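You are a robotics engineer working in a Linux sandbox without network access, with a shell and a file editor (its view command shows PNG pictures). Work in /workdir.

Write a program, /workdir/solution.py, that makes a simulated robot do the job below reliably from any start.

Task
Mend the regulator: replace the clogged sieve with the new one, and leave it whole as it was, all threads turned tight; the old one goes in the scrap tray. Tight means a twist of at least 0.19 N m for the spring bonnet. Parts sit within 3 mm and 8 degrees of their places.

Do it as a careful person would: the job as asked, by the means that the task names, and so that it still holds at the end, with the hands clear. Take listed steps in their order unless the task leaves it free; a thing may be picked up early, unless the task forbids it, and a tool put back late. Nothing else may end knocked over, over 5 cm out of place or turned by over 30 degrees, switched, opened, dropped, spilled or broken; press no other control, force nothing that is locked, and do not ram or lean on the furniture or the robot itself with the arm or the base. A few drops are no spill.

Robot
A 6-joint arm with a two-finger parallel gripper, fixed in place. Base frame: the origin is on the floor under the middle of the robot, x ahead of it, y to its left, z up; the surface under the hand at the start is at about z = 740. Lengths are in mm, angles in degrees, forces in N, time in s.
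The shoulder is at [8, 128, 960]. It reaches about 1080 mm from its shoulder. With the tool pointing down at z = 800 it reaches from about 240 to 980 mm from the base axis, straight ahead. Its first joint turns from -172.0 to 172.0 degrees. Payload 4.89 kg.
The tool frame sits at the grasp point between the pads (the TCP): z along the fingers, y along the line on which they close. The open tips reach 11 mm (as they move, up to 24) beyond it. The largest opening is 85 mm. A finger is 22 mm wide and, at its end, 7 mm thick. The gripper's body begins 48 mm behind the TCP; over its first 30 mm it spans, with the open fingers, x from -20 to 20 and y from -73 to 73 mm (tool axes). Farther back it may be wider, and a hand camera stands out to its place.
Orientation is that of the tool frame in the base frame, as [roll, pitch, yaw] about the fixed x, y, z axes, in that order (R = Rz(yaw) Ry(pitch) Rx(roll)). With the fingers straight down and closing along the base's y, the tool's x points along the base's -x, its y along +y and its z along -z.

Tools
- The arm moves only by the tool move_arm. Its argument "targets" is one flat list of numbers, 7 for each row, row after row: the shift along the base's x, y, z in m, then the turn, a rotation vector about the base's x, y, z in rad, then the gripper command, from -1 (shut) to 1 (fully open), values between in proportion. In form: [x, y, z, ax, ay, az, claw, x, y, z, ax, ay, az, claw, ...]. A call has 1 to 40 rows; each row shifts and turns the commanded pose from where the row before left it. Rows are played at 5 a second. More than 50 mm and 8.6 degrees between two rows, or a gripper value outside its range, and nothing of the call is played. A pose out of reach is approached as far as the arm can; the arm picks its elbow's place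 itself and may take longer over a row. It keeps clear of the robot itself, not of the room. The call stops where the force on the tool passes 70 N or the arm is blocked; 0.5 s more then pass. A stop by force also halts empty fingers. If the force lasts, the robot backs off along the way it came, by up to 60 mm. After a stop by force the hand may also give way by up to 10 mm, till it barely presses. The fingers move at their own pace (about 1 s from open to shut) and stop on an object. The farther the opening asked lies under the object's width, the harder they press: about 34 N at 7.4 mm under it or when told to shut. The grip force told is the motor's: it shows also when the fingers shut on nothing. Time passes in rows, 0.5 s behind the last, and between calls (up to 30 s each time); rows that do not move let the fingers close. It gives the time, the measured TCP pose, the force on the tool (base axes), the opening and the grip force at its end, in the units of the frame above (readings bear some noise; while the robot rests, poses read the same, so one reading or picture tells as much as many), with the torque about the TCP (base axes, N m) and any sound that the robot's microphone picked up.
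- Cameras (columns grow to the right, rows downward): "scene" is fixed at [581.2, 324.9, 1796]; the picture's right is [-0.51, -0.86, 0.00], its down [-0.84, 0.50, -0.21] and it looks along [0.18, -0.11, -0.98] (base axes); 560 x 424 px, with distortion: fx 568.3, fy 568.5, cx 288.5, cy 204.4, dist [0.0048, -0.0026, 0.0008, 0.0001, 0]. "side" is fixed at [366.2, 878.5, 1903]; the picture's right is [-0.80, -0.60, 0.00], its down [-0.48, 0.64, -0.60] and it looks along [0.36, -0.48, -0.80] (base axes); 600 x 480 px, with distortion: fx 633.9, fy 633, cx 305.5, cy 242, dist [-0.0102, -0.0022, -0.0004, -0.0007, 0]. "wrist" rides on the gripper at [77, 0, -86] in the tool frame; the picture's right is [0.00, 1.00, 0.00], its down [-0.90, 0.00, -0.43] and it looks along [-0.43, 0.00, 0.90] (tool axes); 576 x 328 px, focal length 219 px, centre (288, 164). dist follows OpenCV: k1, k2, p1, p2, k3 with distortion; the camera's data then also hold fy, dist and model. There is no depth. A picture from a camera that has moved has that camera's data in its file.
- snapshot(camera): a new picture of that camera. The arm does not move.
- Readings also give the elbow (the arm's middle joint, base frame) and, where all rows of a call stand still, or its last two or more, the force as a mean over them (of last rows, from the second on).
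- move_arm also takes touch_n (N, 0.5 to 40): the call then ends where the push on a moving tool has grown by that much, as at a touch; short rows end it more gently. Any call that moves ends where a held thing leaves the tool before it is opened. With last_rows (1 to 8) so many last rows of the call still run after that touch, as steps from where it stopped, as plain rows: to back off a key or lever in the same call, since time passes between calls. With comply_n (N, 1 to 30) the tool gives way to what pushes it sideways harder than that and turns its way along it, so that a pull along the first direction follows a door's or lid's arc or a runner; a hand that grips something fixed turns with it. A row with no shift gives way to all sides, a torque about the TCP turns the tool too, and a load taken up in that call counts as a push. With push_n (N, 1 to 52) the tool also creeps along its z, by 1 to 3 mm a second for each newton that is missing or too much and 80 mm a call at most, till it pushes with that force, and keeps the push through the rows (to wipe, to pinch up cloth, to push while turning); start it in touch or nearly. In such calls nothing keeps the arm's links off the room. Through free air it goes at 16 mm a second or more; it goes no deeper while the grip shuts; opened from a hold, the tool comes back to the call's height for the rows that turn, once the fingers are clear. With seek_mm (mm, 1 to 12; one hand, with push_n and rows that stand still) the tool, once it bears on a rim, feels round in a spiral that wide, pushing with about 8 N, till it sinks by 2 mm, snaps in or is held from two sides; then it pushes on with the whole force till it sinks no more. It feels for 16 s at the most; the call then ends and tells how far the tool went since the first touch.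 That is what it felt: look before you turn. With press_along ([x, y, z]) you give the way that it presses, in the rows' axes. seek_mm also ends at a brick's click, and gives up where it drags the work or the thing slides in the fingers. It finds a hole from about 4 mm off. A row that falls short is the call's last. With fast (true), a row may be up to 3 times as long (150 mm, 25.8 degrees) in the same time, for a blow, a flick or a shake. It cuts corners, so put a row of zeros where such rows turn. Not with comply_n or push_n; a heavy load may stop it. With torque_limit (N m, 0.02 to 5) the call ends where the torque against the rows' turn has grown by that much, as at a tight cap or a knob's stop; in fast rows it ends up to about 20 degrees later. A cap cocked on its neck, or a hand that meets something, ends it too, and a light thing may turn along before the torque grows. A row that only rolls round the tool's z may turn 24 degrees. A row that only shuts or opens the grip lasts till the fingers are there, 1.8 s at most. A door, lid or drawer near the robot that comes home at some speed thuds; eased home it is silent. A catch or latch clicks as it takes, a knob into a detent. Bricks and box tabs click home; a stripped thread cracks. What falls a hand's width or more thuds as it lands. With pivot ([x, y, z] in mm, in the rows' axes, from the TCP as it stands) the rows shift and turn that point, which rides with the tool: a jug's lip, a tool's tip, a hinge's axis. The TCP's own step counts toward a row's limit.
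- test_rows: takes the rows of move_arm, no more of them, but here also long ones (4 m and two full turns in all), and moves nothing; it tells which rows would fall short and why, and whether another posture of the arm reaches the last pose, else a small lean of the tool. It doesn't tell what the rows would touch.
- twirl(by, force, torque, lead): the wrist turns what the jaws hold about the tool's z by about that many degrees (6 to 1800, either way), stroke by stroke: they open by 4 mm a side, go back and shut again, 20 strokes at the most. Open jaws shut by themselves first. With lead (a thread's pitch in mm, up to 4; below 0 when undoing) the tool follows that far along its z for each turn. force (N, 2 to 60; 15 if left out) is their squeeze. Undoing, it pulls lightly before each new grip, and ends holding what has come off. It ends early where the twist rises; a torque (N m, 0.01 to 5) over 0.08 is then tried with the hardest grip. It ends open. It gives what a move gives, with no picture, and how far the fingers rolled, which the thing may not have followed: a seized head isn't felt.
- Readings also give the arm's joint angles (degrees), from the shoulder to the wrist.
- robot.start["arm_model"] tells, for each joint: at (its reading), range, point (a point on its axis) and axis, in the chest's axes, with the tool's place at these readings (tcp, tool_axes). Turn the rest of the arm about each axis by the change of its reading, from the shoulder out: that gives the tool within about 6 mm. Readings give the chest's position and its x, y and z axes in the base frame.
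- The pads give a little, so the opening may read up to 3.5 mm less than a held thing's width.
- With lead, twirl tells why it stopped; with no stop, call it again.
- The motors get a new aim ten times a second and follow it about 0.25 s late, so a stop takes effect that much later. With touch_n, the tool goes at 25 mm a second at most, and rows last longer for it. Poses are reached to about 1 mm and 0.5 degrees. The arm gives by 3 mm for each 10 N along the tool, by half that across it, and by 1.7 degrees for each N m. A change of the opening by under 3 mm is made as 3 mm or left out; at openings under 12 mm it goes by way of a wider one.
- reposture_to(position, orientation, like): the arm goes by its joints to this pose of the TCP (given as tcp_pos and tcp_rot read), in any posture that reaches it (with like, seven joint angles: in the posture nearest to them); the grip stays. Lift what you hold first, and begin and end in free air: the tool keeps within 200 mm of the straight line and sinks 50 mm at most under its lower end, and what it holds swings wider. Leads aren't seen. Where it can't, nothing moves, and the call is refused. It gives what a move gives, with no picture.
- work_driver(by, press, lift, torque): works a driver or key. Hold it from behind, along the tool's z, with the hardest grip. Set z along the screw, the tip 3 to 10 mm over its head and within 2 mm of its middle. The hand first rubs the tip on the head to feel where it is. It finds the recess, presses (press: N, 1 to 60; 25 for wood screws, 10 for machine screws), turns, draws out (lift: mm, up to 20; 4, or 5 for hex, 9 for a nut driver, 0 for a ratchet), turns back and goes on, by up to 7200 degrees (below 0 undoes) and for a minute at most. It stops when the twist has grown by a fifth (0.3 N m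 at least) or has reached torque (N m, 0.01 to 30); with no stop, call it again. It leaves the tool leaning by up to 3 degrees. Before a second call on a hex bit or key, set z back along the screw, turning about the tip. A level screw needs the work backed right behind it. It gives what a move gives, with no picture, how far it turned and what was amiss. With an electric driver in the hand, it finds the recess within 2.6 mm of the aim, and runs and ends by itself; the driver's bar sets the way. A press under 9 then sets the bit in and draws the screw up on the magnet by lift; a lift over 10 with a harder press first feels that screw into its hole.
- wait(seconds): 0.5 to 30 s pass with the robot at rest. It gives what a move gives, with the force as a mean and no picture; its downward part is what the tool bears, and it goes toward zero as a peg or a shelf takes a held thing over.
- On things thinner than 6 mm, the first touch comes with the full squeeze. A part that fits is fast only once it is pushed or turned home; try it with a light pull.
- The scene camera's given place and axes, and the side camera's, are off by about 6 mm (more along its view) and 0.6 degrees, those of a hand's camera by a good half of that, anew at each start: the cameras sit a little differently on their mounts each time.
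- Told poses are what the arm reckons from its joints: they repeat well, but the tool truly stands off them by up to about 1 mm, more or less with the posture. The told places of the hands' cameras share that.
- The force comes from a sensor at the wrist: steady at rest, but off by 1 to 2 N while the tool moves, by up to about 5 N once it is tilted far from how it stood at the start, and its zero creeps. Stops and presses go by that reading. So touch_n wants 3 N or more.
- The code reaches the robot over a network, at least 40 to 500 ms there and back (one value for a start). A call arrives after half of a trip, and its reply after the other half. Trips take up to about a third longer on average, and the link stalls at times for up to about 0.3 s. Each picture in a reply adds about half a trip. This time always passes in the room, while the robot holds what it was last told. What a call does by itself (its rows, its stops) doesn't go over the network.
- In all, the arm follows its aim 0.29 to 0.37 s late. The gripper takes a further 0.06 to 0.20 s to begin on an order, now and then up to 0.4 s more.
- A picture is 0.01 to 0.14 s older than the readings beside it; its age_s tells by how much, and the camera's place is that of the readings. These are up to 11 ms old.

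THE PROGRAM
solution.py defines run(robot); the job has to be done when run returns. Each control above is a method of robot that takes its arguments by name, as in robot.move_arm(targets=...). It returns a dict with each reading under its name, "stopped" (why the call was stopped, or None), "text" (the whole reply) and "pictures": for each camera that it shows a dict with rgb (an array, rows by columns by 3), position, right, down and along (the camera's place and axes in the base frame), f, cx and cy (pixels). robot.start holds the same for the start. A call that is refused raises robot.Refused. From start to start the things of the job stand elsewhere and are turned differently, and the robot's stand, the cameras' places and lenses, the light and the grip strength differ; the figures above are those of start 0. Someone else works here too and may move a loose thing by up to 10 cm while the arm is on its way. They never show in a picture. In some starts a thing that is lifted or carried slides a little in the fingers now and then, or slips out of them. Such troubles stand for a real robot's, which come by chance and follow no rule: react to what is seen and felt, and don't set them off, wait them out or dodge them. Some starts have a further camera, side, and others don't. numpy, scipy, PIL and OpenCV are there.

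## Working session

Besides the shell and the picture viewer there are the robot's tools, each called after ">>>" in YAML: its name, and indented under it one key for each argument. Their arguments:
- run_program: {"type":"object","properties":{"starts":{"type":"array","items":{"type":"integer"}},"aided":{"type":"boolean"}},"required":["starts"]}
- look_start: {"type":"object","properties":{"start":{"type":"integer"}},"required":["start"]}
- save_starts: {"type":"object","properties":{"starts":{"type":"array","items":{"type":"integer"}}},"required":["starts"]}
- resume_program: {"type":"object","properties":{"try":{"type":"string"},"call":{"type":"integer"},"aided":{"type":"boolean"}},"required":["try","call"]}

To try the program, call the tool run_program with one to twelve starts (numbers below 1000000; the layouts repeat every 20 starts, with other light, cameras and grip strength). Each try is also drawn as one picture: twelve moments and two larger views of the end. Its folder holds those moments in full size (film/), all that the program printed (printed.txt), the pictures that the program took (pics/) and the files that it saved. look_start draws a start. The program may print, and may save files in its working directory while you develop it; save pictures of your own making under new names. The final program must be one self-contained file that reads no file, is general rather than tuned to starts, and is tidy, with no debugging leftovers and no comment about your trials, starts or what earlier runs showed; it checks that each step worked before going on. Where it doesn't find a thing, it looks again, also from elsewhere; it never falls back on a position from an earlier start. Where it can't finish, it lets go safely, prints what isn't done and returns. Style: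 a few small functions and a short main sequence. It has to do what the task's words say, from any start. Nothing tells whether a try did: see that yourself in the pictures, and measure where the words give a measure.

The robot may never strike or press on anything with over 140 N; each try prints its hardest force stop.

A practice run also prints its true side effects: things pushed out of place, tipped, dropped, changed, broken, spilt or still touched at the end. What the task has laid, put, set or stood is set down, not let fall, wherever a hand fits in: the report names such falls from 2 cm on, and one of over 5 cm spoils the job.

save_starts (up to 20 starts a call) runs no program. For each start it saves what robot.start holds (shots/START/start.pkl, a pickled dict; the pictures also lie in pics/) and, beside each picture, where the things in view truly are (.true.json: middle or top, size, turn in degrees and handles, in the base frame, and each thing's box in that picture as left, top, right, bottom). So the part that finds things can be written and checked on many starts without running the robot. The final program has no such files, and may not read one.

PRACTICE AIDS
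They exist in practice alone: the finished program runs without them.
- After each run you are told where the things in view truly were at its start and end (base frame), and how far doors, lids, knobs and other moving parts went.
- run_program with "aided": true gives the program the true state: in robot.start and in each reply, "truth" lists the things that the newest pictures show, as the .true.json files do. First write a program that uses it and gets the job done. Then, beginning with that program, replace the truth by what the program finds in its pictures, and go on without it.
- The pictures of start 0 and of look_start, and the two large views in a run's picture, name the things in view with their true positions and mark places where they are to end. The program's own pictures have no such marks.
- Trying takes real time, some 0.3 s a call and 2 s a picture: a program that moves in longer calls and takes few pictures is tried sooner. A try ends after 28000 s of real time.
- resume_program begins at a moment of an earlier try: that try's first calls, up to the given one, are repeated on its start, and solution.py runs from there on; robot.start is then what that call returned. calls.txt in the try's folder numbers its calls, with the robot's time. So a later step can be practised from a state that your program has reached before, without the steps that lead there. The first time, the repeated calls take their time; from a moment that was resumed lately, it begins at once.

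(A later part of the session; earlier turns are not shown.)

```bash
cd /workdir && wc -l core.py && cat core.py | sed -n 1,420p
```

```text
789 core.py
"""Mends the regulator: the clogged sieve goes to the scrap tray, the new one goes in.

Everything is found with the hand camera, by drawing a part's known shape over the picture.
Lengths are in mm and angles in degrees, in the base frame.
"""
from contextlib import suppress
from dataclasses import dataclass

import cv2
import numpy as np
from scipy.optimize import least_squares
from scipy.spatial.transform import Rotation

TABLE = 740.0
TRAY_FLOOR = TABLE + 4
RIM = TABLE + 85                # top of the regulator's open body
CRUISE = TABLE + 220            # the empty hand clears the whole regulator
HIGH = TABLE + 360              # ... and everything else on the bench
REACH = 900                     # with the fingers straight down, at CRUISE
LEAN, FAR_LEAN = 30, 50         # of the hand, for a part that lies or is beyond REACH
LANE = 80                       # a leaning hand sets down with its wrist this far round from the place's bearing
PITCH, TURNS = 2.0, 3           # of the bonnet's thread
TIGHT, TIGHT_AIM = 0.27, 0.33   # N m, well over the 0.19 asked
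TRIES = 7                       # grips to get a part to its place
UP = np.array([0.0, 0.0, 1.0])

ZOOM = 2                        # pictures are enlarged by this much
CELL = 4                        # of the plan of the bench
GRID = np.mgrid[250:1150:CELL, -500:1100:CELL].transpose(1, 2, 0).astype(float)
STATIONS = [(r * np.cos(a), r * np.sin(a)) for a in np.radians([25, 50, 0, -25]) for r in (760, 520)]
SPECK = cv2.getStructuringElement(cv2.MORPH_ELLIPSE, (17, 17))     # of scale on the clogged sieve

# Bounds on the logarithms of green, red / green and blue / green, relative to the bench's wood.
WOOD = [((-0.75, -0.09, -0.2), (0.4, 0.11, 0.11))]
RED = [((-9, 0.52, -0.15), (9, 9, 0.6)), ((-9, 0.15, 0.2), (9, 9, 0.6))]
BROWN = [((-2.6, 0.09, -0.7), (0, 0.9, 0.2))]
COLOURS = {
    "wood": WOOD, "red": RED, "brown": BROWN, "ground": WOOD + RED, "tan": WOOD + BROWN,
    "green": [((-9, -9, -9), (9, -0.35, 0.25))],
    "brass": [((-9, -0.2, -9), (9, 0.5, -0.35)), ((-0.3, -0.33, -9), (9, 0.3, -0.2)),
              ((-0.3, -0.33, -9), (9, -0.09, 0.14)), ((0.15, -0.33, -9), (9, -0.03, 0.14))],
    "pale": [((-1.5, -0.33, 0.14), (9, 0.04, 0.6))],
    "dark": [((-9, -0.3, -0.35), (-0.7, 0.5, 0.55)), ((-9, -0.3, 0.14), (-0.35, 0.04, 0.55))],
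}


class Trouble(Exception):
    """A step did not go as it should."""


class Blocked(Trouble):
    """The open hand met something on its way down to a part."""


# ---------------------------------------------------------------- parts and poses

@dataclass(frozen=True)
class Part:
    name: str
    shape: tuple                # coaxial cylinders: radius, from and to (above the foot), colour if plain
    mark: tuple                 # what gives it away from afar: colour, height above the foot
    width: float                # where the fingers take it
    grip: float                 # TCP above the foot
    seat: float                 # the foot's height in the regulator
    carry: float                # TCP height at which it clears the other parts
    lying: tuple = None         # when toppled: tilt, the mark's height over the bench, where to take it
    reversible: bool = False


def sieve(name, colour, rim, grip):
    shape = ((17.3, 1, 45, colour), (17.3, 45, 45, rim), (13.5, 1, 1, "shade"), (13.5, 45, 45, "shade"))
    return Part(name, shape, (colour, 30), 35, grip, TABLE + 52, TABLE + 190, (90, 17.5, 23), True)


BONNET = Part("bonnet", ((27, 2, 43, "dark"), (17, 43, 93, "dark"), (15.2, 93, 101, "green")),
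              ("green", 99), 35, 73, TABLE + 73, TABLE + 250, (104, 15.5, 68))
# The cartridge is handled with the slip ring, the spring and the spring plate riding on it.
VALVE = Part("valve", ((13, 6, 37, "dark"), (20.5, 37, 45, "dark"), (20.25, 45, 53, "pale"),
                       (13, 53, 53, None), (9, 53, 90, None), (12, 90, 97, None), (10.5, 97, 97, "brass")),
             ("pale", 53), 41, 51, TABLE + 60, TABLE + 190)
PLATE = Part("spring plate", ((5.8, 0, 9, "brass"), (11.6, 9, 16.6, "brass")),
             ("brass", 13), 24, 15, VALVE.seat + 79.5, TABLE + 190)
OLD_SIEVE = sieve("clogged sieve", "brown", "tan", 57)
NEW_SIEVE = sieve("new sieve", "pale", "steel", 51)
KNOB = ((15.4, 95), (15.4, 101.5), (13.5, 104))     # its outline: radius, height on the bonnet


@dataclass
class Pose:
    foot: np.ndarray
    place: str = "bench"        # or "tray" or "regulator"
    tilt: float = 0.0
    heading: float = 0.0

    @property
    def axis(self):
        return towards(self.heading, self.tilt)

    def shifted(self, x=0.0, y=0.0, z=0.0):
        return Pose(self.foot + [x, y, z], self.place, self.tilt, self.heading)


def lying(part, spot, heading, place="bench"):
    """The pose of a toppled part that has its mark over that spot."""
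    tilt, height, _ = part.lying
    mark = np.r_[spot[:2], floor(place) + height]
    return Pose(mark - part.mark[1] * towards(heading, tilt), place, tilt, heading)


def floor(place):
    return TRAY_FLOOR if place == "tray" else TABLE


def mark_point(part, pose):
    return pose.foot + part.mark[1] * pose.axis


def grip_point(part, pose):
    return pose.foot + (part.lying[2] if pose.tilt and part.lying else part.grip) * pose.axis


def towards(heading, tilt=90):
    """The unit vector with that heading and that tilt from the upright."""
    heading, tilt = np.radians([heading, tilt])
    return np.array([np.sin(tilt) * np.cos(heading), np.sin(tilt) * np.sin(heading), np.cos(tilt)])


def bearing(point):
    return np.degrees(np.arctan2(point[1], point[0]))


def apart(a, b=(0, 0)):
    return np.hypot(a[0] - b[0], a[1] - b[1])


def nearest(angle, to, period=360):
    """The angle's equal that is nearest to another."""
    return to + (angle - to + period / 2) % period - period / 2


# ---------------------------------------------------------------- pictures

class View:
    """A picture of the hand camera, sorted into colours."""

    def __init__(self, picture, wood, mount):
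        self.picture = picture
        self.remount(mount)
        rgb = np.float32(picture["rgb"] / wood)
        clipped = picture["rgb"][..., 0] > 250
        rgb[clipped, 0] = rgb[clipped, :2].max(1)       # red that is overexposed goes by green
        self.rgb = cv2.resize(cv2.GaussianBlur(rgb, (0, 0), 0.6), None, fx=ZOOM, fy=ZOOM)
        red, green, blue = cv2.split(np.log((self.rgb + 0.04) / 1.04))
        tone = cv2.merge([green, red - green, blue - green])
        self.masks = {name: np.any([cv2.inRange(tone, *bounds) for bounds in boxes], axis=0)
                      for name, boxes in COLOURS.items()}
        self.masks["shade"] = red < np.maximum(-0.7, cv2.dilate(red, np.ones((41, 41))) - 0.5)
        self.masks["brass"] |= cv2.resize(np.uint8(clipped), None, fx=ZOOM, fy=ZOOM) > 0      # it may glare
        self.masks["steel"] = self.masks["pale"] & ~self.masks["shade"]
        self.masks["brown"] = cv2.morphologyEx(np.uint8(self.masks["brown"]), cv2.MORPH_CLOSE, SPECK) > 0

    def remount(self, mount):
        """Corrects the camera's told place by a shift and a turn in its own axes."""
        axes = np.array([self.picture[key] for key in ("right", "down", "along")])
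        self.origin = self.picture["position"] + mount[:3] @ axes
        self.axes = Rotation.from_rotvec(mount[3:], degrees=True).as_matrix() @ axes
        return self

    def project(self, points):
        local = (points - self.origin) @ self.axes.T
        pixels = local[..., :2] / np.maximum(local[..., 2:], 10) * self.picture["f"]
        return (pixels + [self.picture["cx"], self.picture["cy"]] + 0.5) * ZOOM - 0.5

    def outline(self, pose, rings):
        """The convex outline of rings (radius, height) round a pose's axis."""
        across = towards(pose.heading + 90)
        angles = np.linspace(0, 2 * np.pi, 32, endpoint=False)[:, None]
        circle = np.cos(angles) * across + np.sin(angles) * np.cross(pose.axis, across)
        pixels = self.project(np.vstack([pose.foot + r * circle + h * pose.axis for r, h in rings]))
        return cv2.convexHull(pixels.astype(np.float32))[:, 0]

    def plan(self, colour, height, blur):
        """The share of that colour round each cell of GRID, taken to lie at that height."""
        pixels = self.project(np.insert(GRID, 2, height, axis=-1)).astype(np.float32)
        cells = cv2.remap(self.masks[colour].astype(np.float32), pixels, None, cv2.INTER_LINEAR)
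        return cv2.GaussianBlur(cells, (0, 0), blur / CELL)

    def draw(self, part, pose):
        """A window of the picture, and the pixels in it that each of the part's colours would fill."""
        sunk = pose.place == "regulator" and part is not BONNET
        hidden = RIM - max(pose.foot[2], part.seat) if sunk else 0
        eye = (self.origin - pose.foot) @ pose.axis
        pieces = [(r, max(low, hidden), high, colour) for r, low, high, colour in part.shape if high >= hidden]
        pieces.sort(key=lambda piece: (-abs(np.clip(eye, *piece[1:3]) - eye), -piece[0]))   # farthest first
        outlines = [self.outline(pose, ((r, low), (r, high))) for r, low, high, _ in pieces]
        size = np.array(self.rgb.shape[1::-1])
        first = np.clip(np.vstack(outlines).min(0).astype(int) - 10, 0, size - 1)
        last = np.clip(np.vstack(outlines).max(0).astype(int) + 11, first + 1, size)
        drawn, names = np.full((last - first)[::-1], 255, np.uint8), [None, *self.masks]
        for outline, (*_, colour) in zip(outlines, pieces):
            cv2.fillConvexPoly(drawn, ((outline - first) * 16).astype(np.int32), names.index(colour), shift=4)
        window = np.s_[first[1]:last[1], first[0]:last[0]]
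        return window, {colour: drawn == names.index(colour) for *_, colour in pieces}

    def agreement(self, part, pose):
        """For each of the part's colours: the pixels that show it, and the pixels that should."""
        window, areas = self.draw(part, pose)
        return {colour: (np.count_nonzero(area & self.masks[colour][window]), np.count_nonzero(area))
                for colour, area in areas.items() if colour}

    def score(self, part, pose):
        """The pixels that bear the drawn part out, less those that don't."""
        return sum(2 * shown - due for shown, due in self.agreement(part, pose).values())

    def likeness(self, part, pose):
        """The share of the drawn part that the picture bears out; 0 if a main colour is missing."""
        shown, due = np.transpose(list(self.agreement(part, pose).values()))
        whole = due.sum() > 300 and np.all((shown > 0.35 * due) | (due < 0.15 * due.sum()))
        return shown.sum() / due.sum() if whole else 0

    def surround(self, part, pose, colour):
        """The share of that colour in a band round the drawn part."""
        window, areas = self.draw(part, pose)
        away = cv2.distanceTransform(np.uint8(~np.any(list(areas.values()), axis=0)), cv2.DIST_L2, 3)
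        band = self.masks[colour][window][(away > 3) & (away < 10)]
        return band.sum() / max(band.size, 1)


def on_plan(plan, points):
    """The plan's values under these points."""
    cells = np.clip(((points[..., :2] - GRID[0, 0]) / CELL).astype(int), 0, np.subtract(plan.shape, 1))
    return plan[cells[..., 0], cells[..., 1]]


def climb(rate, start, steps):
    """The values near start that rate best, by ever smaller steps."""
    best, top = np.array(start, float), rate(start)
    for scale in 0.5 ** np.arange(6):
        for _ in range(10):
            tries = [best + sign * scale * step for step in np.diag(steps) for sign in (-1, 1)]
            rates = [rate(values) for values in tries]
            if max(rates) <= top:
                break
            best, top = tries[np.argmax(rates)], max(rates)
    return best


def refine(views, part, pose, steps):
    """Shifts a pose, in as many axes as there are steps, to where the views put the part."""
    def rate(shift):
        return sum(view.score(part, pose.shifted(*shift)) for view in views)
    return pose.shifted(*climb(rate, np.zeros(len(steps)), steps))


def toppled(view, part, spot):
    """The lying pose that best explains a mark which, on a standing part, would be over that spot."""
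    def rate(values):
        return view.score(part, lying(part, values, values[2]))
    ray = np.r_[spot, TABLE + part.mark[1]] - view.origin
    x, y, _ = view.origin + ray * (TABLE + part.lying[1] - view.origin[2]) / ray[2]
    best = climb(rate, max(([x, y, heading] for heading in range(0, 360, 20)), key=rate), (4, 4, 10))
    return lying(part, best, best[2])


def marks(view, part, level):
    """The likeliest spots of the part's mark, for a foot at that level."""
    colour, height = part.mark
    spots = view.plan(colour, level + height, 12) * view.plan("ground", level + height, 35) ** 3
    cells = np.argwhere((spots == cv2.dilate(spots, np.ones((9, 9)))) & (spots > 0.01))
    return [GRID[tuple(cell)] for cell in sorted(cells, key=lambda cell: -spots[tuple(cell)])[:8]]


def sightings(view, part):
    """The poses in which the view may show the part, standing or lying by itself, best first."""
    found = []
    for spot in marks(view, part, TABLE):
        poses = [refine([view], part, Pose(np.r_[spot, TABLE]), (8, 8))]
        if part.lying:
            poses.append(toppled(view, part, spot))
        for pose in poses:
            likeness, ground = view.likeness(part, pose), view.surround(part, pose, "ground")
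            if likeness > 0.6 and ground > 0.45:
                if view.surround(part, pose, "red") > ground / 2:
                    pose = Pose(pose.foot + (TRAY_FLOOR - TABLE) * UP, "tray", pose.tilt, pose.heading)
                found.append((likeness * ground, pose))
    return [pose for _, pose in sorted(found, key=lambda sighting: -sighting[0])]


def cocked(views, part, home):
    """The tilted pose, near the upright one, that best explains the views."""
    def posed(heading, tilt, *shift):
        return Pose(mark_point(part, home) + shift - part.mark[1] * towards(heading, tilt), "bench", tilt, heading)

    def rate(values):
        return sum(view.score(part, posed(*values)) for view in views)
    fits = [climb(rate, [heading, 40, 0, 0, 4], (20, 10, 2, 2, 2)) for heading in range(0, 360, 60)]
    return posed(*max(fits, key=rate))


def tray_middle(view):
    """The middle of a broad red patch, if the view has one."""
    red = view.plan("red", TRAY_FLOOR + 15, 30)
    return GRID[red > red.max() - 0.1].mean(0) if red.max() > 0.65 else None


def knob_pixel(view, pose):
    """The middle of the green patch nearest to the bonnet's knob."""
    _, _, stats, middles = cv2.connectedComponentsWithStats(np.uint8(view.rgb @ [-0.75, 1, -0.25] > 0.12))
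    patches = middles[1:][stats[1:, cv2.CC_STAT_AREA] > 500]
    if not len(patches):
        raise Trouble("the knob is not to be seen")
    return min(patches, key=lambda pixel: apart(pixel, view.outline(pose, KNOB).mean(0)))


def calibrate(views, pose):
    """The camera's mounting error and the regulator's axis that make all views of the knob agree."""
    seen = [knob_pixel(view, pose) for view in views]

    def misfit(values):
        knob = Pose(np.r_[values[6:], BONNET.seat])
        drawn = [cv2.moments(view.remount(values[:6]).outline(knob, KNOB)) for view in views]
        pixels = np.array([(m["m10"] / m["m00"], m["m01"] / m["m00"]) for m in drawn]) - seen
        return np.r_[pixels.ravel() / 0.6, values[:3] / 3, values[3:6] / 0.35]

    def slopes(values):
        return np.array([misfit(values + step) - misfit(values - step) for step in np.eye(8) / 20]).T * 10

    fit = least_squares(misfit, np.r_[np.zeros(6), pose.foot[:2]], slopes, loss="soft_l1", f_scale=2)
    if np.median(np.abs(fit.fun)) > 2:
        raise Trouble("the views of the knob disagree")
    return fit.x[:6], fit.x[6:]


# ---------------------------------------------------------------- the hand

def attitude(yaw, lean):
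    """Fingers down; at yaw 0 the camera is on the robot's side, and a positive lean lowers it."""
    return Rotation.from_euler("ZY", [yaw, 180 - lean], degrees=True)


def reachable(point, height):
    """The point at that height, drawn in to where the fingers can point down."""
    limit = REACH - 0.35 * max(height - CRUISE, 0)
    return np.r_[np.multiply(point[:2], min(1, limit / apart(point))), height]


class Hand:
    """Keeps track of the tool's pose and turns goals into rows."""

    def __init__(self, robot):
        self.robot, self.reading, self.opening = robot, robot.start, 85.0
        self.take_stock()

    def take_stock(self):
        """Takes the pose from the last reading."""
        self.position = np.array(self.reading["tcp_pos"], float)
        self.attitude = Rotation.from_euler("xyz", self.reading["tcp_rot"], degrees=True)
        _, across, along = self.attitude.as_matrix().T
        joints = self.reading["joint angles"]
        self.yaw = nearest(bearing(across) - 90, joints[0] - joints[-1])
        self.lean = np.degrees(np.arctan2(along @ towards(self.yaw), -along[2]))

    def rows(self, goal, step):
        """The shifts and turns of a straight way to the goal: position, yaw and lean."""
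        start = np.r_[self.position, self.yaw, self.lean]
        shift, turn = np.linalg.norm((goal - start)[:3]), np.linalg.norm((goal - start)[3:])
        rolling = start[4] == goal[4] == 0 and shift < 2
        count = np.ceil(max(shift / step, turn / (20 if rolling else 7.5)))
        rows = []
        for point in np.linspace(start, goal, int(count) + 1):
            turned = attitude(*point[3:])
            rows.append([*(point[:3] - self.position) / 1000, *(turned * self.attitude.inv()).as_rotvec()])
            self.position, self.attitude, (self.yaw, self.lean) = point[:3], turned, point[3:]
        return rows

    def move(self, position=None, yaw=None, lean=None, opening=None, step=30, rest=0, **guards):
        """Goes in a straight line, and tells whether it got there without a stop."""
        goal = np.r_[self.position if position is None else position,
                     self.yaw if yaw is None else yaw, self.lean if lean is None else lean]
        self.opening = opening or self.opening
        rows = [[*row, self.opening / 42.5 - 1] for row in self.rows(goal, step) + [[0] * 6] * rest]
        for first in range(0, len(rows), 40):
            self.reading = self.robot.move_arm(targets=np.ravel(rows[first:first + 40]).tolist(), **guards)
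            if self.reading["stopped"]:
                break
        self.position = np.array(self.reading["tcp_pos"], float)
        if self.reading["stopped"] or np.linalg.norm(self.position - goal[:3]) > 4:
            self.take_stock()
            return False
        return True

    def go(self, *goal, **options):
        """A move that has to get there."""
        if not self.move(*goal, **options):
            raise Trouble(self.reading["stopped"] or "the arm fell short")

    def travel(self, position, yaw, lean, opening):
        """Goes there with empty fingers; rises first and sinks last."""
        self.take_stock()
        top = max(self.position[2], position[2])
        if top > self.position[2] + 10:
            self.go(reachable(self.position, top) if top > CRUISE else np.r_[self.position[:2], top])
        if top > position[2] + 10:
            self.go(reachable(position, top), yaw, lean, opening)
        self.go(position, yaw, lean, opening)

    def shut(self, part):
        self.move(opening=part.width - 9, rest=2)
        if not self.holds(part):
            raise Trouble(f"the fingers missed the {part.name}")

    def holds(self, part):
        return self.reading["grip_force"] > 5 and -5 < self.reading["gripper_width"] - part.width < 12

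    def release(self, part):
        self.move(opening=part.width + 20, rest=1)

    def withdraw(self, part):
        """Lets go, if need be, and rises clear of the parts."""
        if self.opening < part.width:
```

```bash
cd /workdir && sed -n 420,800p core.py
```

```text
        if self.opening < part.width:
            self.release(part)
        self.move(np.r_[self.position[:2], max(CRUISE, self.position[2])], step=15)


# ---------------------------------------------------------------- finding things

class Bench:
    """Looks for things, and remembers where they were."""

    def __init__(self, robot):
        self.robot, self.hand = robot, Hand(robot)
        self.wood, self.mount, self.view = None, np.zeros(6), None
        self.axis, self.tray, self.last = None, None, {}
        self.bare = np.zeros(GRID.shape[:2])    # where bench or tray has been seen, so that a part could fall there

    def look(self, position=None, yaw=0):
        if position is not None:
            self.hand.travel(position, yaw, 0, 85)
        picture = self.robot.snapshot(camera="wrist")["pictures"]["wrist"]
        if self.wood is None:
            self.wood = np.median(picture["rgb"][:130, 100:-100], axis=(0, 1))
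        self.view = View(picture, self.wood, self.mount)
        if self.hand.position[2] > CRUISE + 50:
            self.bare = np.maximum(self.bare, self.view.plan("ground", TABLE, 8))
        return self.view

    def look_over(self, point, height):
        out = bearing(point)
        return self.look(reachable(point[:2] + 50 * towards(out)[:2], height), out)

    def survey(self, near=None):
        """Views of the whole bench, the nearest first."""
        stations = STATIONS if near is None else [near] + sorted(STATIONS, key=lambda station: apart(station, near))
        return (self.look(reachable(station, HIGH)) for station in stations)

    def find_regulator(self):
        for view in self.survey():
            for spot in marks(view, BONNET, BONNET.seat):
                pose = refine([view], BONNET, Pose(np.r_[spot, BONNET.seat]), (8, 8))
                if view.likeness(BONNET, pose) > 0.75:
                    again = self.look_over(pose.foot, HIGH)
                    pose = refine([again], BONNET, pose, (6, 6))
                    if again.likeness(BONNET, pose) > 0.75:
                        with suppress(Trouble):
                            return self.measure_regulator(pose)
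        raise Trouble("the regulator is not to be seen")

    def measure_regulator(self, pose):
        """Looks at the knob from several sides, which gives the axis in spite of the camera's mounting error."""
        out, views = bearing(pose.foot), []
        for turn, ahead, inward, above in ((0, 0, 30, 225), (-90, 0, 30, 225), (-90, 55, 70, 140), (-90, 0, 0, 132),
                                           (0, 0, 0, 132), (90, 0, 0, 132), (90, 55, 70, 140), (90, 70, 30, 225)):
            position = pose.foot + ahead * towards(out + turn) - inward * towards(out) + above * UP
            views.append(self.look(position, out + turn))
        self.mount, self.axis = calibrate(views, pose)
        self.last = {part: self.seat(part) for part in (BONNET, VALVE, OLD_SIEVE)}

    def seat(self, part):
        return Pose(np.r_[self.axis, part.seat], "regulator")

    def find_tray(self):
        for view in self.survey(self.axis if self.tray is None else self.tray):
            spot = tray_middle(view)
            self.tray = None if spot is None else tray_middle(self.look_over(spot, HIGH))
            if self.tray is not None:
                return np.r_[self.tray, TRAY_FLOOR]
        raise Trouble("the scrap tray is not to be seen")

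    def free_spot(self, leaning=False):
        """A bare place near the regulator, with a free lane through it for a leaning hand."""
        covered = 1 - self.look(reachable(self.axis - [170, 0], HIGH)).plan("wood", TABLE, 35)
        cost = 30 * covered + np.linalg.norm(GRID - self.axis + [100, 0], axis=-1) / 100
        radius = np.linalg.norm(GRID, axis=-1)
        if leaning:
            lane = GRID @ [towards(LANE)[:2], towards(LANE + 90)[:2]] / radius[..., None]
            cost += sum(10 * on_plan(covered, GRID + length * lane) for length in (-80, 80, 160, 240))
        cost[(radius < 480) | (radius > 780)] = np.inf
        spot = GRID[np.unravel_index(cost.argmin(), cost.shape)]
        if on_plan(covered, spot) > 0.15:
            raise Trouble("there is no free place on the bench")
        return np.r_[spot, TABLE]

    def seated(self, part):
        """The part's pose in the regulator, if it is there."""
        views = [self.look(np.r_[self.axis, part.seat + part.shape[-1][2] + 48], yaw) for yaw in (70, 0)]
        pose = self.seat(part)
        if part is not OLD_SIEVE:       # that one is too like the bowl in colour to be measured
            pose = refine(views, part, pose, (1, 1, 4))
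        there = apart(pose.foot, self.axis) < 4 and min(view.likeness(part, pose) for view in views) > 0.6
        return pose if there else None

    def sighted(self, view, part):
        """Sightings that can't be the regulator, one of the other parts or a fixed thing."""
        taken = [self.axis] + [pose.foot for other, pose in self.last.items() if other not in (part, PLATE)]
        poses = [pose for pose in sightings(view, part) if all(apart(pose.foot, spot) > 20 for spot in taken)]
        return [pose for pose in poses if on_plan(self.bare, grip_point(part, pose)) > 0.7
                or not (pose.tilt or part is OLD_SIEVE)]

    def confirm(self, part, guess, height):
        """The part's pose as seen from right above a guess, if it is about there."""
        spot = mark_point(part, guess)
        poses = self.sighted(self.look_over(spot, height), part)
        return next((pose for pose in poses if apart(mark_point(part, pose), spot) < 45), None)

    def search(self, part, near):
        """Goes over the bench twice, and looks closer at whatever might be the part."""
        for _ in range(2):
            for view in self.survey(near):
                for pose in self.sighted(view, part)[:3]:
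                    pose = self.confirm(part, pose, HIGH)
                    pose = pose and self.confirm(part, pose, CRUISE)
                    if pose:
                        return pose
        raise Trouble(f"the {part.name} is not to be seen")

    def find(self, part):
        """Looks where the part was last, then in the regulator, then all over the bench."""
        last, pose = self.last.get(part), None
        if last and last.place != "regulator":
            pose = self.confirm(part, last, CRUISE)
        if last and not pose:
            pose = self.seated(part)
        self.last[part] = pose or self.search(part, last.foot if last else self.axis)
        return self.last[part]

    def astray(self, part, pose):
        """How far the part between the open fingers is off its pose: along them, and towards one of them."""
        view = self.look()
        seen = refine([view], part, pose, (2, 2))
        shown, due = view.agreement(part, seen)[part.mark[0]]
        if shown <= 0.3 * due:
            return np.full(2, np.inf)
        return np.abs([(seen.foot - pose.foot) @ towards(self.hand.yaw + turn) for turn in (0, 90)])

    def in_the_way(self, part, pose):
        """A taller part that is parked so close that the hand would meet it."""
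        for other in (BONNET, VALVE):
            if other is part or pose.place != "bench":
                break
            parked = self.last[other]
            if parked.place == "bench" and apart(grip_point(other, parked), grip_point(part, pose)) < 75:
                return other
        return None


# ---------------------------------------------------------------- handling parts

def grip_attitude(view, part, pose, tried):
    """The yaw and lean at which the hand has most room round a part; a yaw that was tried comes last."""
    if pose.place == "regulator":
        return (90 if part is BONNET else 0), 0
    middle = mark_point(part, pose)
    out, beyond = bearing(middle), apart(middle) - REACH
    lean = np.clip(beyond / 3.6, LEAN, FAR_LEAN) if beyond > 0 else 0
    best = out if lean or pose.tilt else 0
    if pose.tilt:
        yaws = nearest(pose.heading + np.arange(0, 360, 90 if part.reversible else 180), out)
        yaws = sorted(yaws, key=lambda yaw: abs(yaw - out))[:1 if lean else -1]
    else:
        yaws = best + np.arange(-5, 6) * (15 if not lean else 5 if lean == LEAN else 2)
    covered = 1 - view.plan("wood", TABLE, 8)
    fingers, camera = [(0, y, 0) for y in (-65, -45, 45, 65)], [(77, 0, -86)] if lean else []

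    def cost(yaw):
        crowd = on_plan(covered, middle + attitude(yaw, lean).apply(fingers + camera)).sum()
        return crowd + abs(yaw - best) / 300 + 2 * sum(abs(yaw - other) < 20 for other in tried)
    return min(yaws, key=cost), lean


def reach_for(bench, part, pose, yaw=0, lean=0):
    """Brings the open fingers round a part, and makes sure, where it shows well, that it is still there."""
    along, tcp = attitude(yaw, lean).apply(UP), grip_point(part, pose)
    tcp[2] -= 0 if pose.tilt else lean / 5                              # leaning pads cover less of a standing part
    tcp += along / along[2] * max(0, floor(pose.place) + 29 - tcp[2])   # the tips stay clear of the bench
    bench.hand.travel(np.r_[tcp[:2], CRUISE], yaw, lean, part.width + (30 if pose.tilt else 20))
    if not bench.hand.move(tcp, step=5, touch_n=10 if lean else 8):
        raise Blocked(f"the hand does not get down to the {part.name}")
    if not (pose.tilt or lean or part is OLD_SIEVE) and bench.astray(part, pose).max() > 3.5:
        raise Trouble(f"the {part.name} is no longer where it was")


def set_down(hand, part, tcp, yaw, lean, place):
    """Carries the held part over to where the TCP belongs and lowers it till it stands."""
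    touch = 9 if lean else 4        # a tilted hand feels less well
    hand.go(np.r_[hand.position[:2], part.carry], step=15)
    hand.go(np.r_[tcp[:2], part.carry], yaw, max(lean, 0), step=25)
    if lean < 0:
        hand.go(lean=lean)
    if hand.move(tcp + 45 * UP, step=5, touch_n=touch + 2):
        hand.move(tcp - 5 * UP, step=2, touch_n=touch)
    if place == "regulator" and hand.holds(part) and hand.position[2] > tcp[2] + 14:
        hand.move(rest=1, push_n=6, seek_mm=3)
    if not hand.holds(part):
        raise Trouble(f"the {part.name} slipped out")
    if hand.position[2] > tcp[2] + 14:
        raise Trouble(f"the {part.name} does not go down")


def let_go(bench, part, pose):
    """Opens the fingers; a part that clings to one of them is gripped and let go anew."""
    bench.hand.release(part)
    for _ in range(2):
        if bench.astray(part, pose)[1] < 5:
            return
        bench.hand.shut(part)
        bench.hand.release(part)


def carry(bench, part, pose, yaw, lean, goal, new_yaw):
    """Takes a part and sets it down at the goal, or else back where it was."""
    hand, new_lean = bench.hand, lean + goal.tilt - pose.tilt
    turn = attitude(new_yaw, new_lean) * attitude(yaw, lean).inv()
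    source, target = (grip_point(part, at) if goal.tilt else at.foot for at in (pose, goal))
    try:
        reach_for(bench, part, pose, yaw, lean)
        hand.shut(part)
        origin, closing = hand.position, towards(yaw + 90)
        held = source - origin
        held -= (held @ closing) * closing      # the fingers have centred it
        if part is BONNET and pose.place == "regulator":
            unscrew(hand)
        try:
            set_down(hand, part, target - turn.apply(held), new_yaw, new_lean, goal.place)
        except Trouble:
            if hand.holds(part):
                set_down(hand, part, origin, yaw, lean, pose.place)
            raise
        bench.last[part] = goal
        let_go(bench, part, goal)
    finally:
        hand.withdraw(part)


def stand_up(bench, part, pose, yaw, lean):
    """Lays a toppled part along a free lane, takes it anew with a leaning hand and stands it there."""
    spot = bench.free_spot(leaning=True)
    lane = bearing(spot) + LANE
    laid = lying(part, spot, lane + 180)
    new_yaw = nearest(yaw + laid.heading - pose.heading, bearing(spot), 180 if part.reversible else 360)
    carry(bench, part, pose, yaw, lean, laid, new_yaw)
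    carry(bench, part, laid, lane, LEAN, Pose(spot), lane)


def level_plate(bench, valve):
    """Puts the spring plate straight, if a fall has left it cocked on the spring."""
    home = Pose(valve.foot + (PLATE.seat - VALVE.seat) * UP)
    pose = cocked([bench.look(home.foot + 45 * UP, yaw) for yaw in (60, 0, -60)], PLATE, home)
    if pose.tilt > 25:
        yaw = nearest(pose.heading + 180, bearing(home.foot))
        carry(bench, PLATE, pose, yaw, pose.tilt, home, yaw)


def advance(bench, part, pose, place, tried):
    """Moves a part to its place, or to the bench if it can't go there straight from where it is."""
    yaw, lean = grip_attitude(bench.view, part, pose, tried)
    tried.append(yaw)
    if place == "tray":
        spot = bench.find_tray()
        goal = lying(part, spot, pose.heading, place) if pose.tilt else Pose(spot, place)
        carry(bench, part, pose, yaw, lean, goal, yaw)
    elif pose.tilt:
        stand_up(bench, part, pose, yaw, lean)
    elif lean:
        spot = bench.free_spot(leaning=True)
        carry(bench, part, pose, yaw, lean, Pose(spot), bearing(spot) + LANE - 180)
    else:
        goal = bench.seat(part) if place == "regulator" else Pose(bench.free_spot())
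        carry(bench, part, pose, yaw, lean, goal, yaw)
    tried.clear()


def bring(bench, part, place):
    """Moves a part to the bench, the tray or the regulator, until it is seen there."""
    tried = []
    for _ in range(TRIES):
        pose = bench.find(part)
        proud = place == "regulator" and pose.foot[2] - part.seat > (14 if part is BONNET else 4.5)
        if pose.place == place and not proud:
            return
        other = bench.in_the_way(part, pose)
        try:
            if other:
                advance(bench, other, bench.find(other), "bench", [])
            else:
                advance(bench, part, pose, place, tried)
        except Trouble as trouble:
            print(f"Trying again: {trouble}.")
            if isinstance(trouble, Blocked) and part is VALVE:
                level_plate(bench, pose)
    raise Trouble(f"the {part.name} would not go to the {place}")


# ---------------------------------------------------------------- the bonnet's thread

def stroke(hand, sense, **guards):
    """Takes a new grip on the bonnet and gives it half a turn along its thread; sense 1 undoes it."""
    hand.release(BONNET)
    hand.move(lean=0)
    hand.move(yaw=-90 * sense)
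    hand.shut(BONNET)
    return hand.move(hand.position + sense * PITCH / 2 * UP, 90 * sense, **guards)


def unscrew(hand):
    """Undoes the held bonnet turn by turn, until it follows a light pull."""
    for _ in range(TURNS + 4):
        start = hand.position
        if hand.move(start + 8 * UP, step=1, touch_n=6):
            return
        hand.move(start, step=2)
        stroke(hand, 1)
        stroke(hand, 1)
    raise Trouble("the bonnet does not come loose")


def snug(hand):
    """Turns on in small steps, and gives the highest steady twist."""
    twists = []
    while len(twists) < 10 and max(twists, default=0) < TIGHT_AIM:
        hand.move(yaw=hand.yaw - 3.5, rest=3)
        twists.append(hand.reading["wrist_torque"][2])
    return max(twists)


def screw_on(bench):
    """Puts the bonnet on, turns it until it is tight and sees that it is home."""
    bring(bench, BONNET, "regulator")
    reach_for(bench, BONNET, bench.last[BONNET])
    for count in range(1, 2 * TURNS + 8):
        stopped = not stroke(bench.hand, -1, torque_limit=0.3)
        if (stopped or count >= 2 * TURNS) and snug(bench.hand) > TIGHT:
            bench.hand.withdraw(BONNET)
            if abs(bench.find(BONNET).foot[2] - BONNET.seat) > 3:
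                raise Trouble("the bonnet has jammed before its seat")
            return
    raise Trouble("the bonnet does not get tight")


# ---------------------------------------------------------------- the job

def attempt(bench, name, step):
    """Gives a step two tries, and leaves the hand open and clear where it fails."""
    for _ in range(2):
        try:
            step()
            return True
        except (Trouble, bench.robot.Refused) as trouble:
            print(f"Could not {name}: {trouble}.")
            bench.hand.take_stock()
            bench.hand.withdraw(BONNET)
    return False


def run(robot):
    bench = Bench(robot)
    steps = [
        ("find the regulator", bench.find_regulator),
        ("find the new sieve", lambda: bench.find(NEW_SIEVE)),
        ("take off the bonnet", lambda: bring(bench, BONNET, "bench")),
        ("lift out the valve", lambda: bring(bench, VALVE, "bench")),
        ("scrap the clogged sieve", lambda: bring(bench, OLD_SIEVE, "tray")),
        ("put in the new sieve", lambda: bring(bench, NEW_SIEVE, "regulator")),
        ("put back the valve", lambda: bring(bench, VALVE, "regulator")),
        ("screw the bonnet on tight", lambda: screw_on(bench)),
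        ("see that the clogged sieve is still in the tray", lambda: bring(bench, OLD_SIEVE, "tray")),
    ]
    while steps and attempt(bench, *steps[0]):
        steps.pop(0)
    print(f"Not done: {', '.join(name for name, _ in steps)}." if steps else "The regulator is mended.")
```

```bash
cd /workdir && ls runs | tail -15 && cat shim.py | head -80 && tail -40 runs/048_start561/printed.txt | cut -c1-220
```

```text
046_start531
046_start582
047_start315
048_start221
048_start223
048_start257
048_start401
048_start533
048_start547
048_start549
048_start561
048_start564
048_start579
048_start593
048_start60


# ======== debug shim
import builtins, pickle, traceback, time as _t
_LOG=open('log.txt','w'); _PICS=[]
def _l(*a): builtins.print(*a,file=_LOG,flush=True)
def print(*a): builtins.print(*a); _l('PRINT',*a)
_N={'bonnet':'spring bonnet','valve':'valve cartridge'}
class _R:
    def __init__(s,r): s.r=r; s.start=r.start; s.Refused=r.Refused; s.truth=[]; s.t=0; s.n=0
    def __getattr__(s,k):
        def f(**kw):
            res=getattr(s.r,k)(**kw); s.t=res.get('time_s',s.t); s.n+=1
            if k=='snapshot':
                s.truth=res.get('truth',[]); _PICS.append(dict(t=s.t,pic=res['pictures'][kw['camera']],truth=s.truth))
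            return res
        return f
def _fmt(x):
    if isinstance(x,Pose): return f'<{x.place} {x.foot.round(1)} t{x.tilt:.0f} h{x.heading:.0f}>'
    if isinstance(x,Part): return x.name
    if isinstance(x,np.ndarray): return str(x.round(1))
    if isinstance(x,float): return f'{x:.2f}'
    return '' if isinstance(x,View) else str(x)
def _wrap(name):
    old=getattr(Bench,name,None) or globals()[name]
    def f(self,*a,**k):
        try: out=old(self,*a,**k)
        except Trouble as e: _l(f'{self.robot.t:6.1f} #{self.robot.n}',name,*map(_fmt,a),'TROUBLE',e); raise
        extra=''
        if isinstance(out,Pose) and a and isinstance(a[0],Part):
            T=[t for t in self.robot.truth if t['name']==_N.get(a[0].name,a[0].name)]
            extra=f'L {self.view.likeness(a[0],out):.2f} pic {len(_PICS)-1}'
            if T: extra+=f" ERR {(out.foot-[*T[0]['centre'][:2],T[0]['foot_top_z'][0]]).round(1)} tilt {T[0]['tilt']}"
        if name=='astray':
            q=self.view.agreement(a[0],a[1])[a[0].mark[0]]; extra=f'share {q[0]/max(q[1],1):.2f} pic {len(_PICS)-1}'
        if name=='measure_regulator': extra=f'mount {self.mount.round(2)} axis {self.axis.round(2)} wood {self.wood}'
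        if name=='set_down': extra=f'high {self.position[2]-a[1][2]:.1f} off {(self.position-a[1])[:2].round(1)}'
        if name!='reach_for': _l(f'{self.robot.t:6.1f} #{self.robot.n}',name,*map(_fmt,a),'->',_fmt(out),extra)
        return out
    if hasattr(Bench,name): setattr(Bench,name,f)
    else: globals()[name]=f
for _n in 'measure_regulator find_tray free_spot seated confirm search astray reach_for set_down stroke snug unscrew'.split():
    _wrap(_n)
_mv=Hand.move
def _move(self,*a,**k):
    goal=a[0] if a and a[0] is not None else self.position
    ok=_mv(self,*a,**k); r=self.reading
    _l(f"      mv {r['time_s']} {'ok' if ok else 'NO'} {r['tcp_pos']} d {(self.position-goal).round(1)} y{self.yaw:.0f} l{self.lean:.1f} w {r['gripper_width']} g {r['grip_force']} F {r['contact_force']} T {r['wrist_torque'][2]} j7 {r['joint angles'][-1]}",{q:v for q,v in k.items() if q not in('step','rest','opening','yaw','lean')} or '',(r['stopped'] or '')[:70])
    return ok
Hand.move=_move
_run=run
def run(robot):
    t0=_t.process_time()
    try: _run(_R(robot))
    except Exception: _l(traceback.format_exc()); builtins.print(traceback.format_exc()[-600:])
    finally:
        _l('cpu',_t.process_time()-t0); pickle.dump(_PICS,open('pics.pkl','wb'))
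Trying again: the bonnet is no longer where it was.
The regulator is mended.
```

```bash
cd /workdir && tail -45 runs/048_start561/calls.txt | cut -c1-240
```

```text
227 463.2 s snapshot
228 466.2 s move_arm
229 466.3 s snapshot
230 467.6 s move_arm
231 471.3 s move_arm
232 471.4 s snapshot
233 472.6 s move_arm
234 473.6 s move_arm
235 475.6 s move_arm
236 477.5 s move_arm
237 480.3 s move_arm
238 481.8 s move_arm
239 482.8 s move_arm
240 485.5 s move_arm
241 487.5 s move_arm
242 490.2 s move_arm
243 491.8 s move_arm
244 492.7 s move_arm
245 495.5 s move_arm
246 497.4 s move_arm
247 500.1 s move_arm
248 501.7 s move_arm
249 502.6 s move_arm
250 505.4 s move_arm
251 507.4 s move_arm
252 510.1 s move_arm
253 511.7 s move_arm
254 512.6 s move_arm
255 515.4 s move_arm
256 518.0 s move_arm
257 520.8 s move_arm
258 522.3 s move_arm
259 523.3 s move_arm
260 526.0 s move_arm
261 528.0 s move_arm
262 530.9 s move_arm
263 532.6 s move_arm
264 534.2 s move_arm
265 536.2 s move_arm
266 541.6 s move_arm
267 541.6 s snapshot
268 544.7 s move_arm
269 544.7 s snapshot
270 547.6 s move_arm
271 547.7 s snapshot
```

```bash
cd /workdir && for s in 561 223 221; do echo == $s; grep -n "stroke\|snug" runs/048_start$s/log.txt | tail -3; grep -B8 "snug" runs/048_start$s/log.txt | cut -c1-230; done
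```

```text
== 561
261: 520.8 #257 stroke -1 -> True 
267: 530.9 #262 stroke -1 -> False 
269: 532.6 #263 snug -> 0.95 
 520.8 #257 stroke -1 -> True 
      mv 522.3 ok [730.0, 439.9, 886.9] d [0.  0.1 0. ] y-90 l0.0 w 55.1 g 0.0 F [0.2, -0.4, -0.3] T -0.02 j7 113.6  
      mv 523.3 ok [730.0, 439.9, 886.9] d [0. 0. 0.] y-90 l0.0 w 55.1 g 0.0 F [0.3, -0.3, -0.6] T -0.02 j7 113.6  
      mv 526.0 ok [729.9, 439.9, 886.8] d [-0.1  0.  -0.1] y90 l0.0 w 55.1 g 0.0 F [0.6, -0.1, 0.0] T -0.02 j7 -66.4  
      mv 528.0 ok [730.0, 439.9, 886.9] d [0.1 0.  0.1] y90 l0.0 w 35.1 g 34.6 F [0.7, -0.5, 0.3] T -0.01 j7 -66.5  
      mv 530.9 NO [730.1, 439.4, 886.0] d [ 0.1 -0.5  0.1] y-86 l-0.1 w 34.8 g 33.4 F [0.1, -1.2, -0.1] T -0.37 j7 109.1 {'torque_limit': 0.3} stopped in row 10: the torque grew by the amount asked; the commanded 
 530.9 #262 stroke -1 -> False 
      mv 532.6 ok [730.1, 439.6, 886.1] d [0.  0.2 0.1] y-89 l-0.1 w 34.8 g 41.8 F [0.2, 0.2, -0.2] T 0.95 j7 110.2  
 532.6 #263 snug -> 0.95 
== 223
220: 454.2 #218 stroke -1 -> True 
226: 465.4 #223 stroke -1 -> False 
228: 467.3 #224 snug -> 0.58 
 454.2 #218 stroke -1 -> True 
      mv 456.3 ok [680.8, 292.0, 886.7] d [0.  0.1 0. ] y-90 l0.0 w 55.6 g 0.0 F [0.2, -0.1, -0.3] T -0.01 j7 104.3  
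      mv 457.3 ok [680.8, 292.0, 886.7] d [0. 0. 0.] y-90 l0.0 w 55.6 g 0.1 F [0.2, -0.2, -0.1] T -0.01 j7 104.3  
      mv 460.1 ok [680.2, 289.3, 886.7] d [-0.6 -2.7  0. ] y90 l0.0 w 55.6 g 0.1 F [0.1, -0.1, 0.2] T 0.0 j7 -76.4  
      mv 462.4 ok [680.6, 289.3, 886.8] d [0.4 0.  0.1] y90 l0.0 w 35.1 g 25.7 F [0.3, -0.1, 0.2] T 0.01 j7 -76.3  
      mv 465.4 NO [680.4, 291.1, 885.9] d [-0.2  1.8  0.1] y-85 l-0.1 w 34.8 g 24.9 F [-0.7, -0.3, 0.2] T -0.3 j7 99.0 {'torque_limit': 0.3} stopped in row 10: the torque grew by the amount asked; the commanded 
 465.4 #223 stroke -1 -> False 
      mv 467.3 ok [680.4, 291.6, 885.9] d [0.  0.5 0. ] y-89 l-0.1 w 35.1 g 25.7 F [0.0, 0.2, -0.2] T 0.58 j7 100.7  
 467.3 #224 snug -> 0.58 
== 221
281: 585.5 #276 stroke -1 -> True 
287: 596.7 #281 stroke -1 -> False 
289: 598.5 #282 snug -> 0.34 
 585.5 #276 stroke -1 -> True 
      mv 588.0 ok [730.1, 439.6, 887.4] d [0.1 0.  0. ] y-90 l0.0 w 55.2 g 0.0 F [0.7, 0.0, 0.1] T -0.01 j7 113.6  
      mv 589.0 ok [730.1, 439.6, 887.4] d [0. 0. 0.] y-90 l0.0 w 55.2 g 0.0 F [0.8, 0.0, 0.2] T 0.0 j7 113.6  
      mv 591.8 ok [728.9, 438.8, 887.4] d [-1.2 -0.8  0. ] y90 l0.0 w 55.2 g 0.0 F [0.6, 0.9, -0.4] T -0.02 j7 -66.3  
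      mv 593.7 ok [730.1, 438.7, 887.7] d [ 1.2 -0.1  0.3] y90 l0.0 w 34.8 g 22.6 F [4.3, 0.3, 0.1] T -0.02 j7 -66.4  
      mv 596.7 NO [730.1, 439.7, 886.8] d [0.  1.  0.1] y-86 l0.1 w 34.8 g 22.1 F [1.8, 0.8, 0.2] T -0.35 j7 109.1 {'torque_limit': 0.3} stopped in row 10: the torque grew by the amount asked; the commanded 
 596.7 #281 stroke -1 -> False 
      mv 598.5 ok [730.2, 439.7, 886.8] d [0.1 0.  0. ] y-89 l0.1 w 34.8 g 22.0 F [1.5, -0.2, 0.6] T 0.34 j7 111.4  
 598.5 #282 snug -> 0.34 
```

```bash
cd /workdir && for f in runs/*/log.txt; do l=$(grep -B1 "snug ->" $f | tail -2 | tr '\n' ' '); [ -n "$l" ] && echo "$f $l" ; done | sed -E 's/^(runs\/[^/]*).* g ([0-9.]+) .*snug -> ([-0-9.]+).*/\3 \2 \1/' | sort -n | awk '{a[NR]=$0} END{print NR; for(i=1;i<=8;i++)print a[i]; print "..."; for(i=NR-15;i<=NR;i++)print a[i]}'; grep -il "crack\|strip" runs/*/* 2>/dev/null | head
```

```text
94
0.07 22.2 runs/026_start103
0.33 20.2 runs/031_start121
0.33 21.1 runs/046_start531
0.33 22.1 runs/032_start43
0.33 24.2 runs/048_start593
0.33 26.6 runs/031_start124
0.33 28.6 runs/036_start403
0.33 34.0 runs/033_start137
...
0.49 27.0 runs/024_start52
0.50 22.7 runs/015_start43
0.51 40.8 runs/015_start44
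0.52 20.0 runs/014_start41
0.53 24.7 runs/048_start401
0.55 39.5 runs/015_start55
0.56 28.7 runs/024_start60
0.58 25.7 runs/048_start223
0.59 32.8 runs/031_start120
0.61 41.7 runs/015_start50
0.64 23.9 runs/024_start67
0.68 30.5 runs/046_start506
0.79 32.9 runs/015_start48
0.90 44.0 runs/018_start44
0.95 41.8 runs/048_start561
0.97 38.5 runs/015_start49
runs/010_start0/solution.py
runs/010_start1/solution.py
runs/010_start10/solution.py
runs/010_start11/solution.py
runs/010_start12/solution.py
runs/010_start15/solution.py
runs/010_start16/solution.py
runs/010_start17/solution.py
runs/010_start18/solution.py
runs/010_start6/solution.py
```

```bash
cd /workdir && cp core.py final.py && cp core.py solution.py && python3 -c "import ast;ast.parse(open('solution.py').read())" && awk 'length>120' solution.py | wc -l && grep -n "truth\|open(\|pickle\|print(" solution.py; python3 -m pyflakes solution.py 2>&1 | head
```

```text
0
707:            print(f"Trying again: {trouble}.")
768:            print(f"Could not {name}: {trouble}.")
789:    print(f"Not done: {', '.join(name for name, _ in steps)}." if steps else "The regulator is mended.")
python3.13: No module named pyflakes
```

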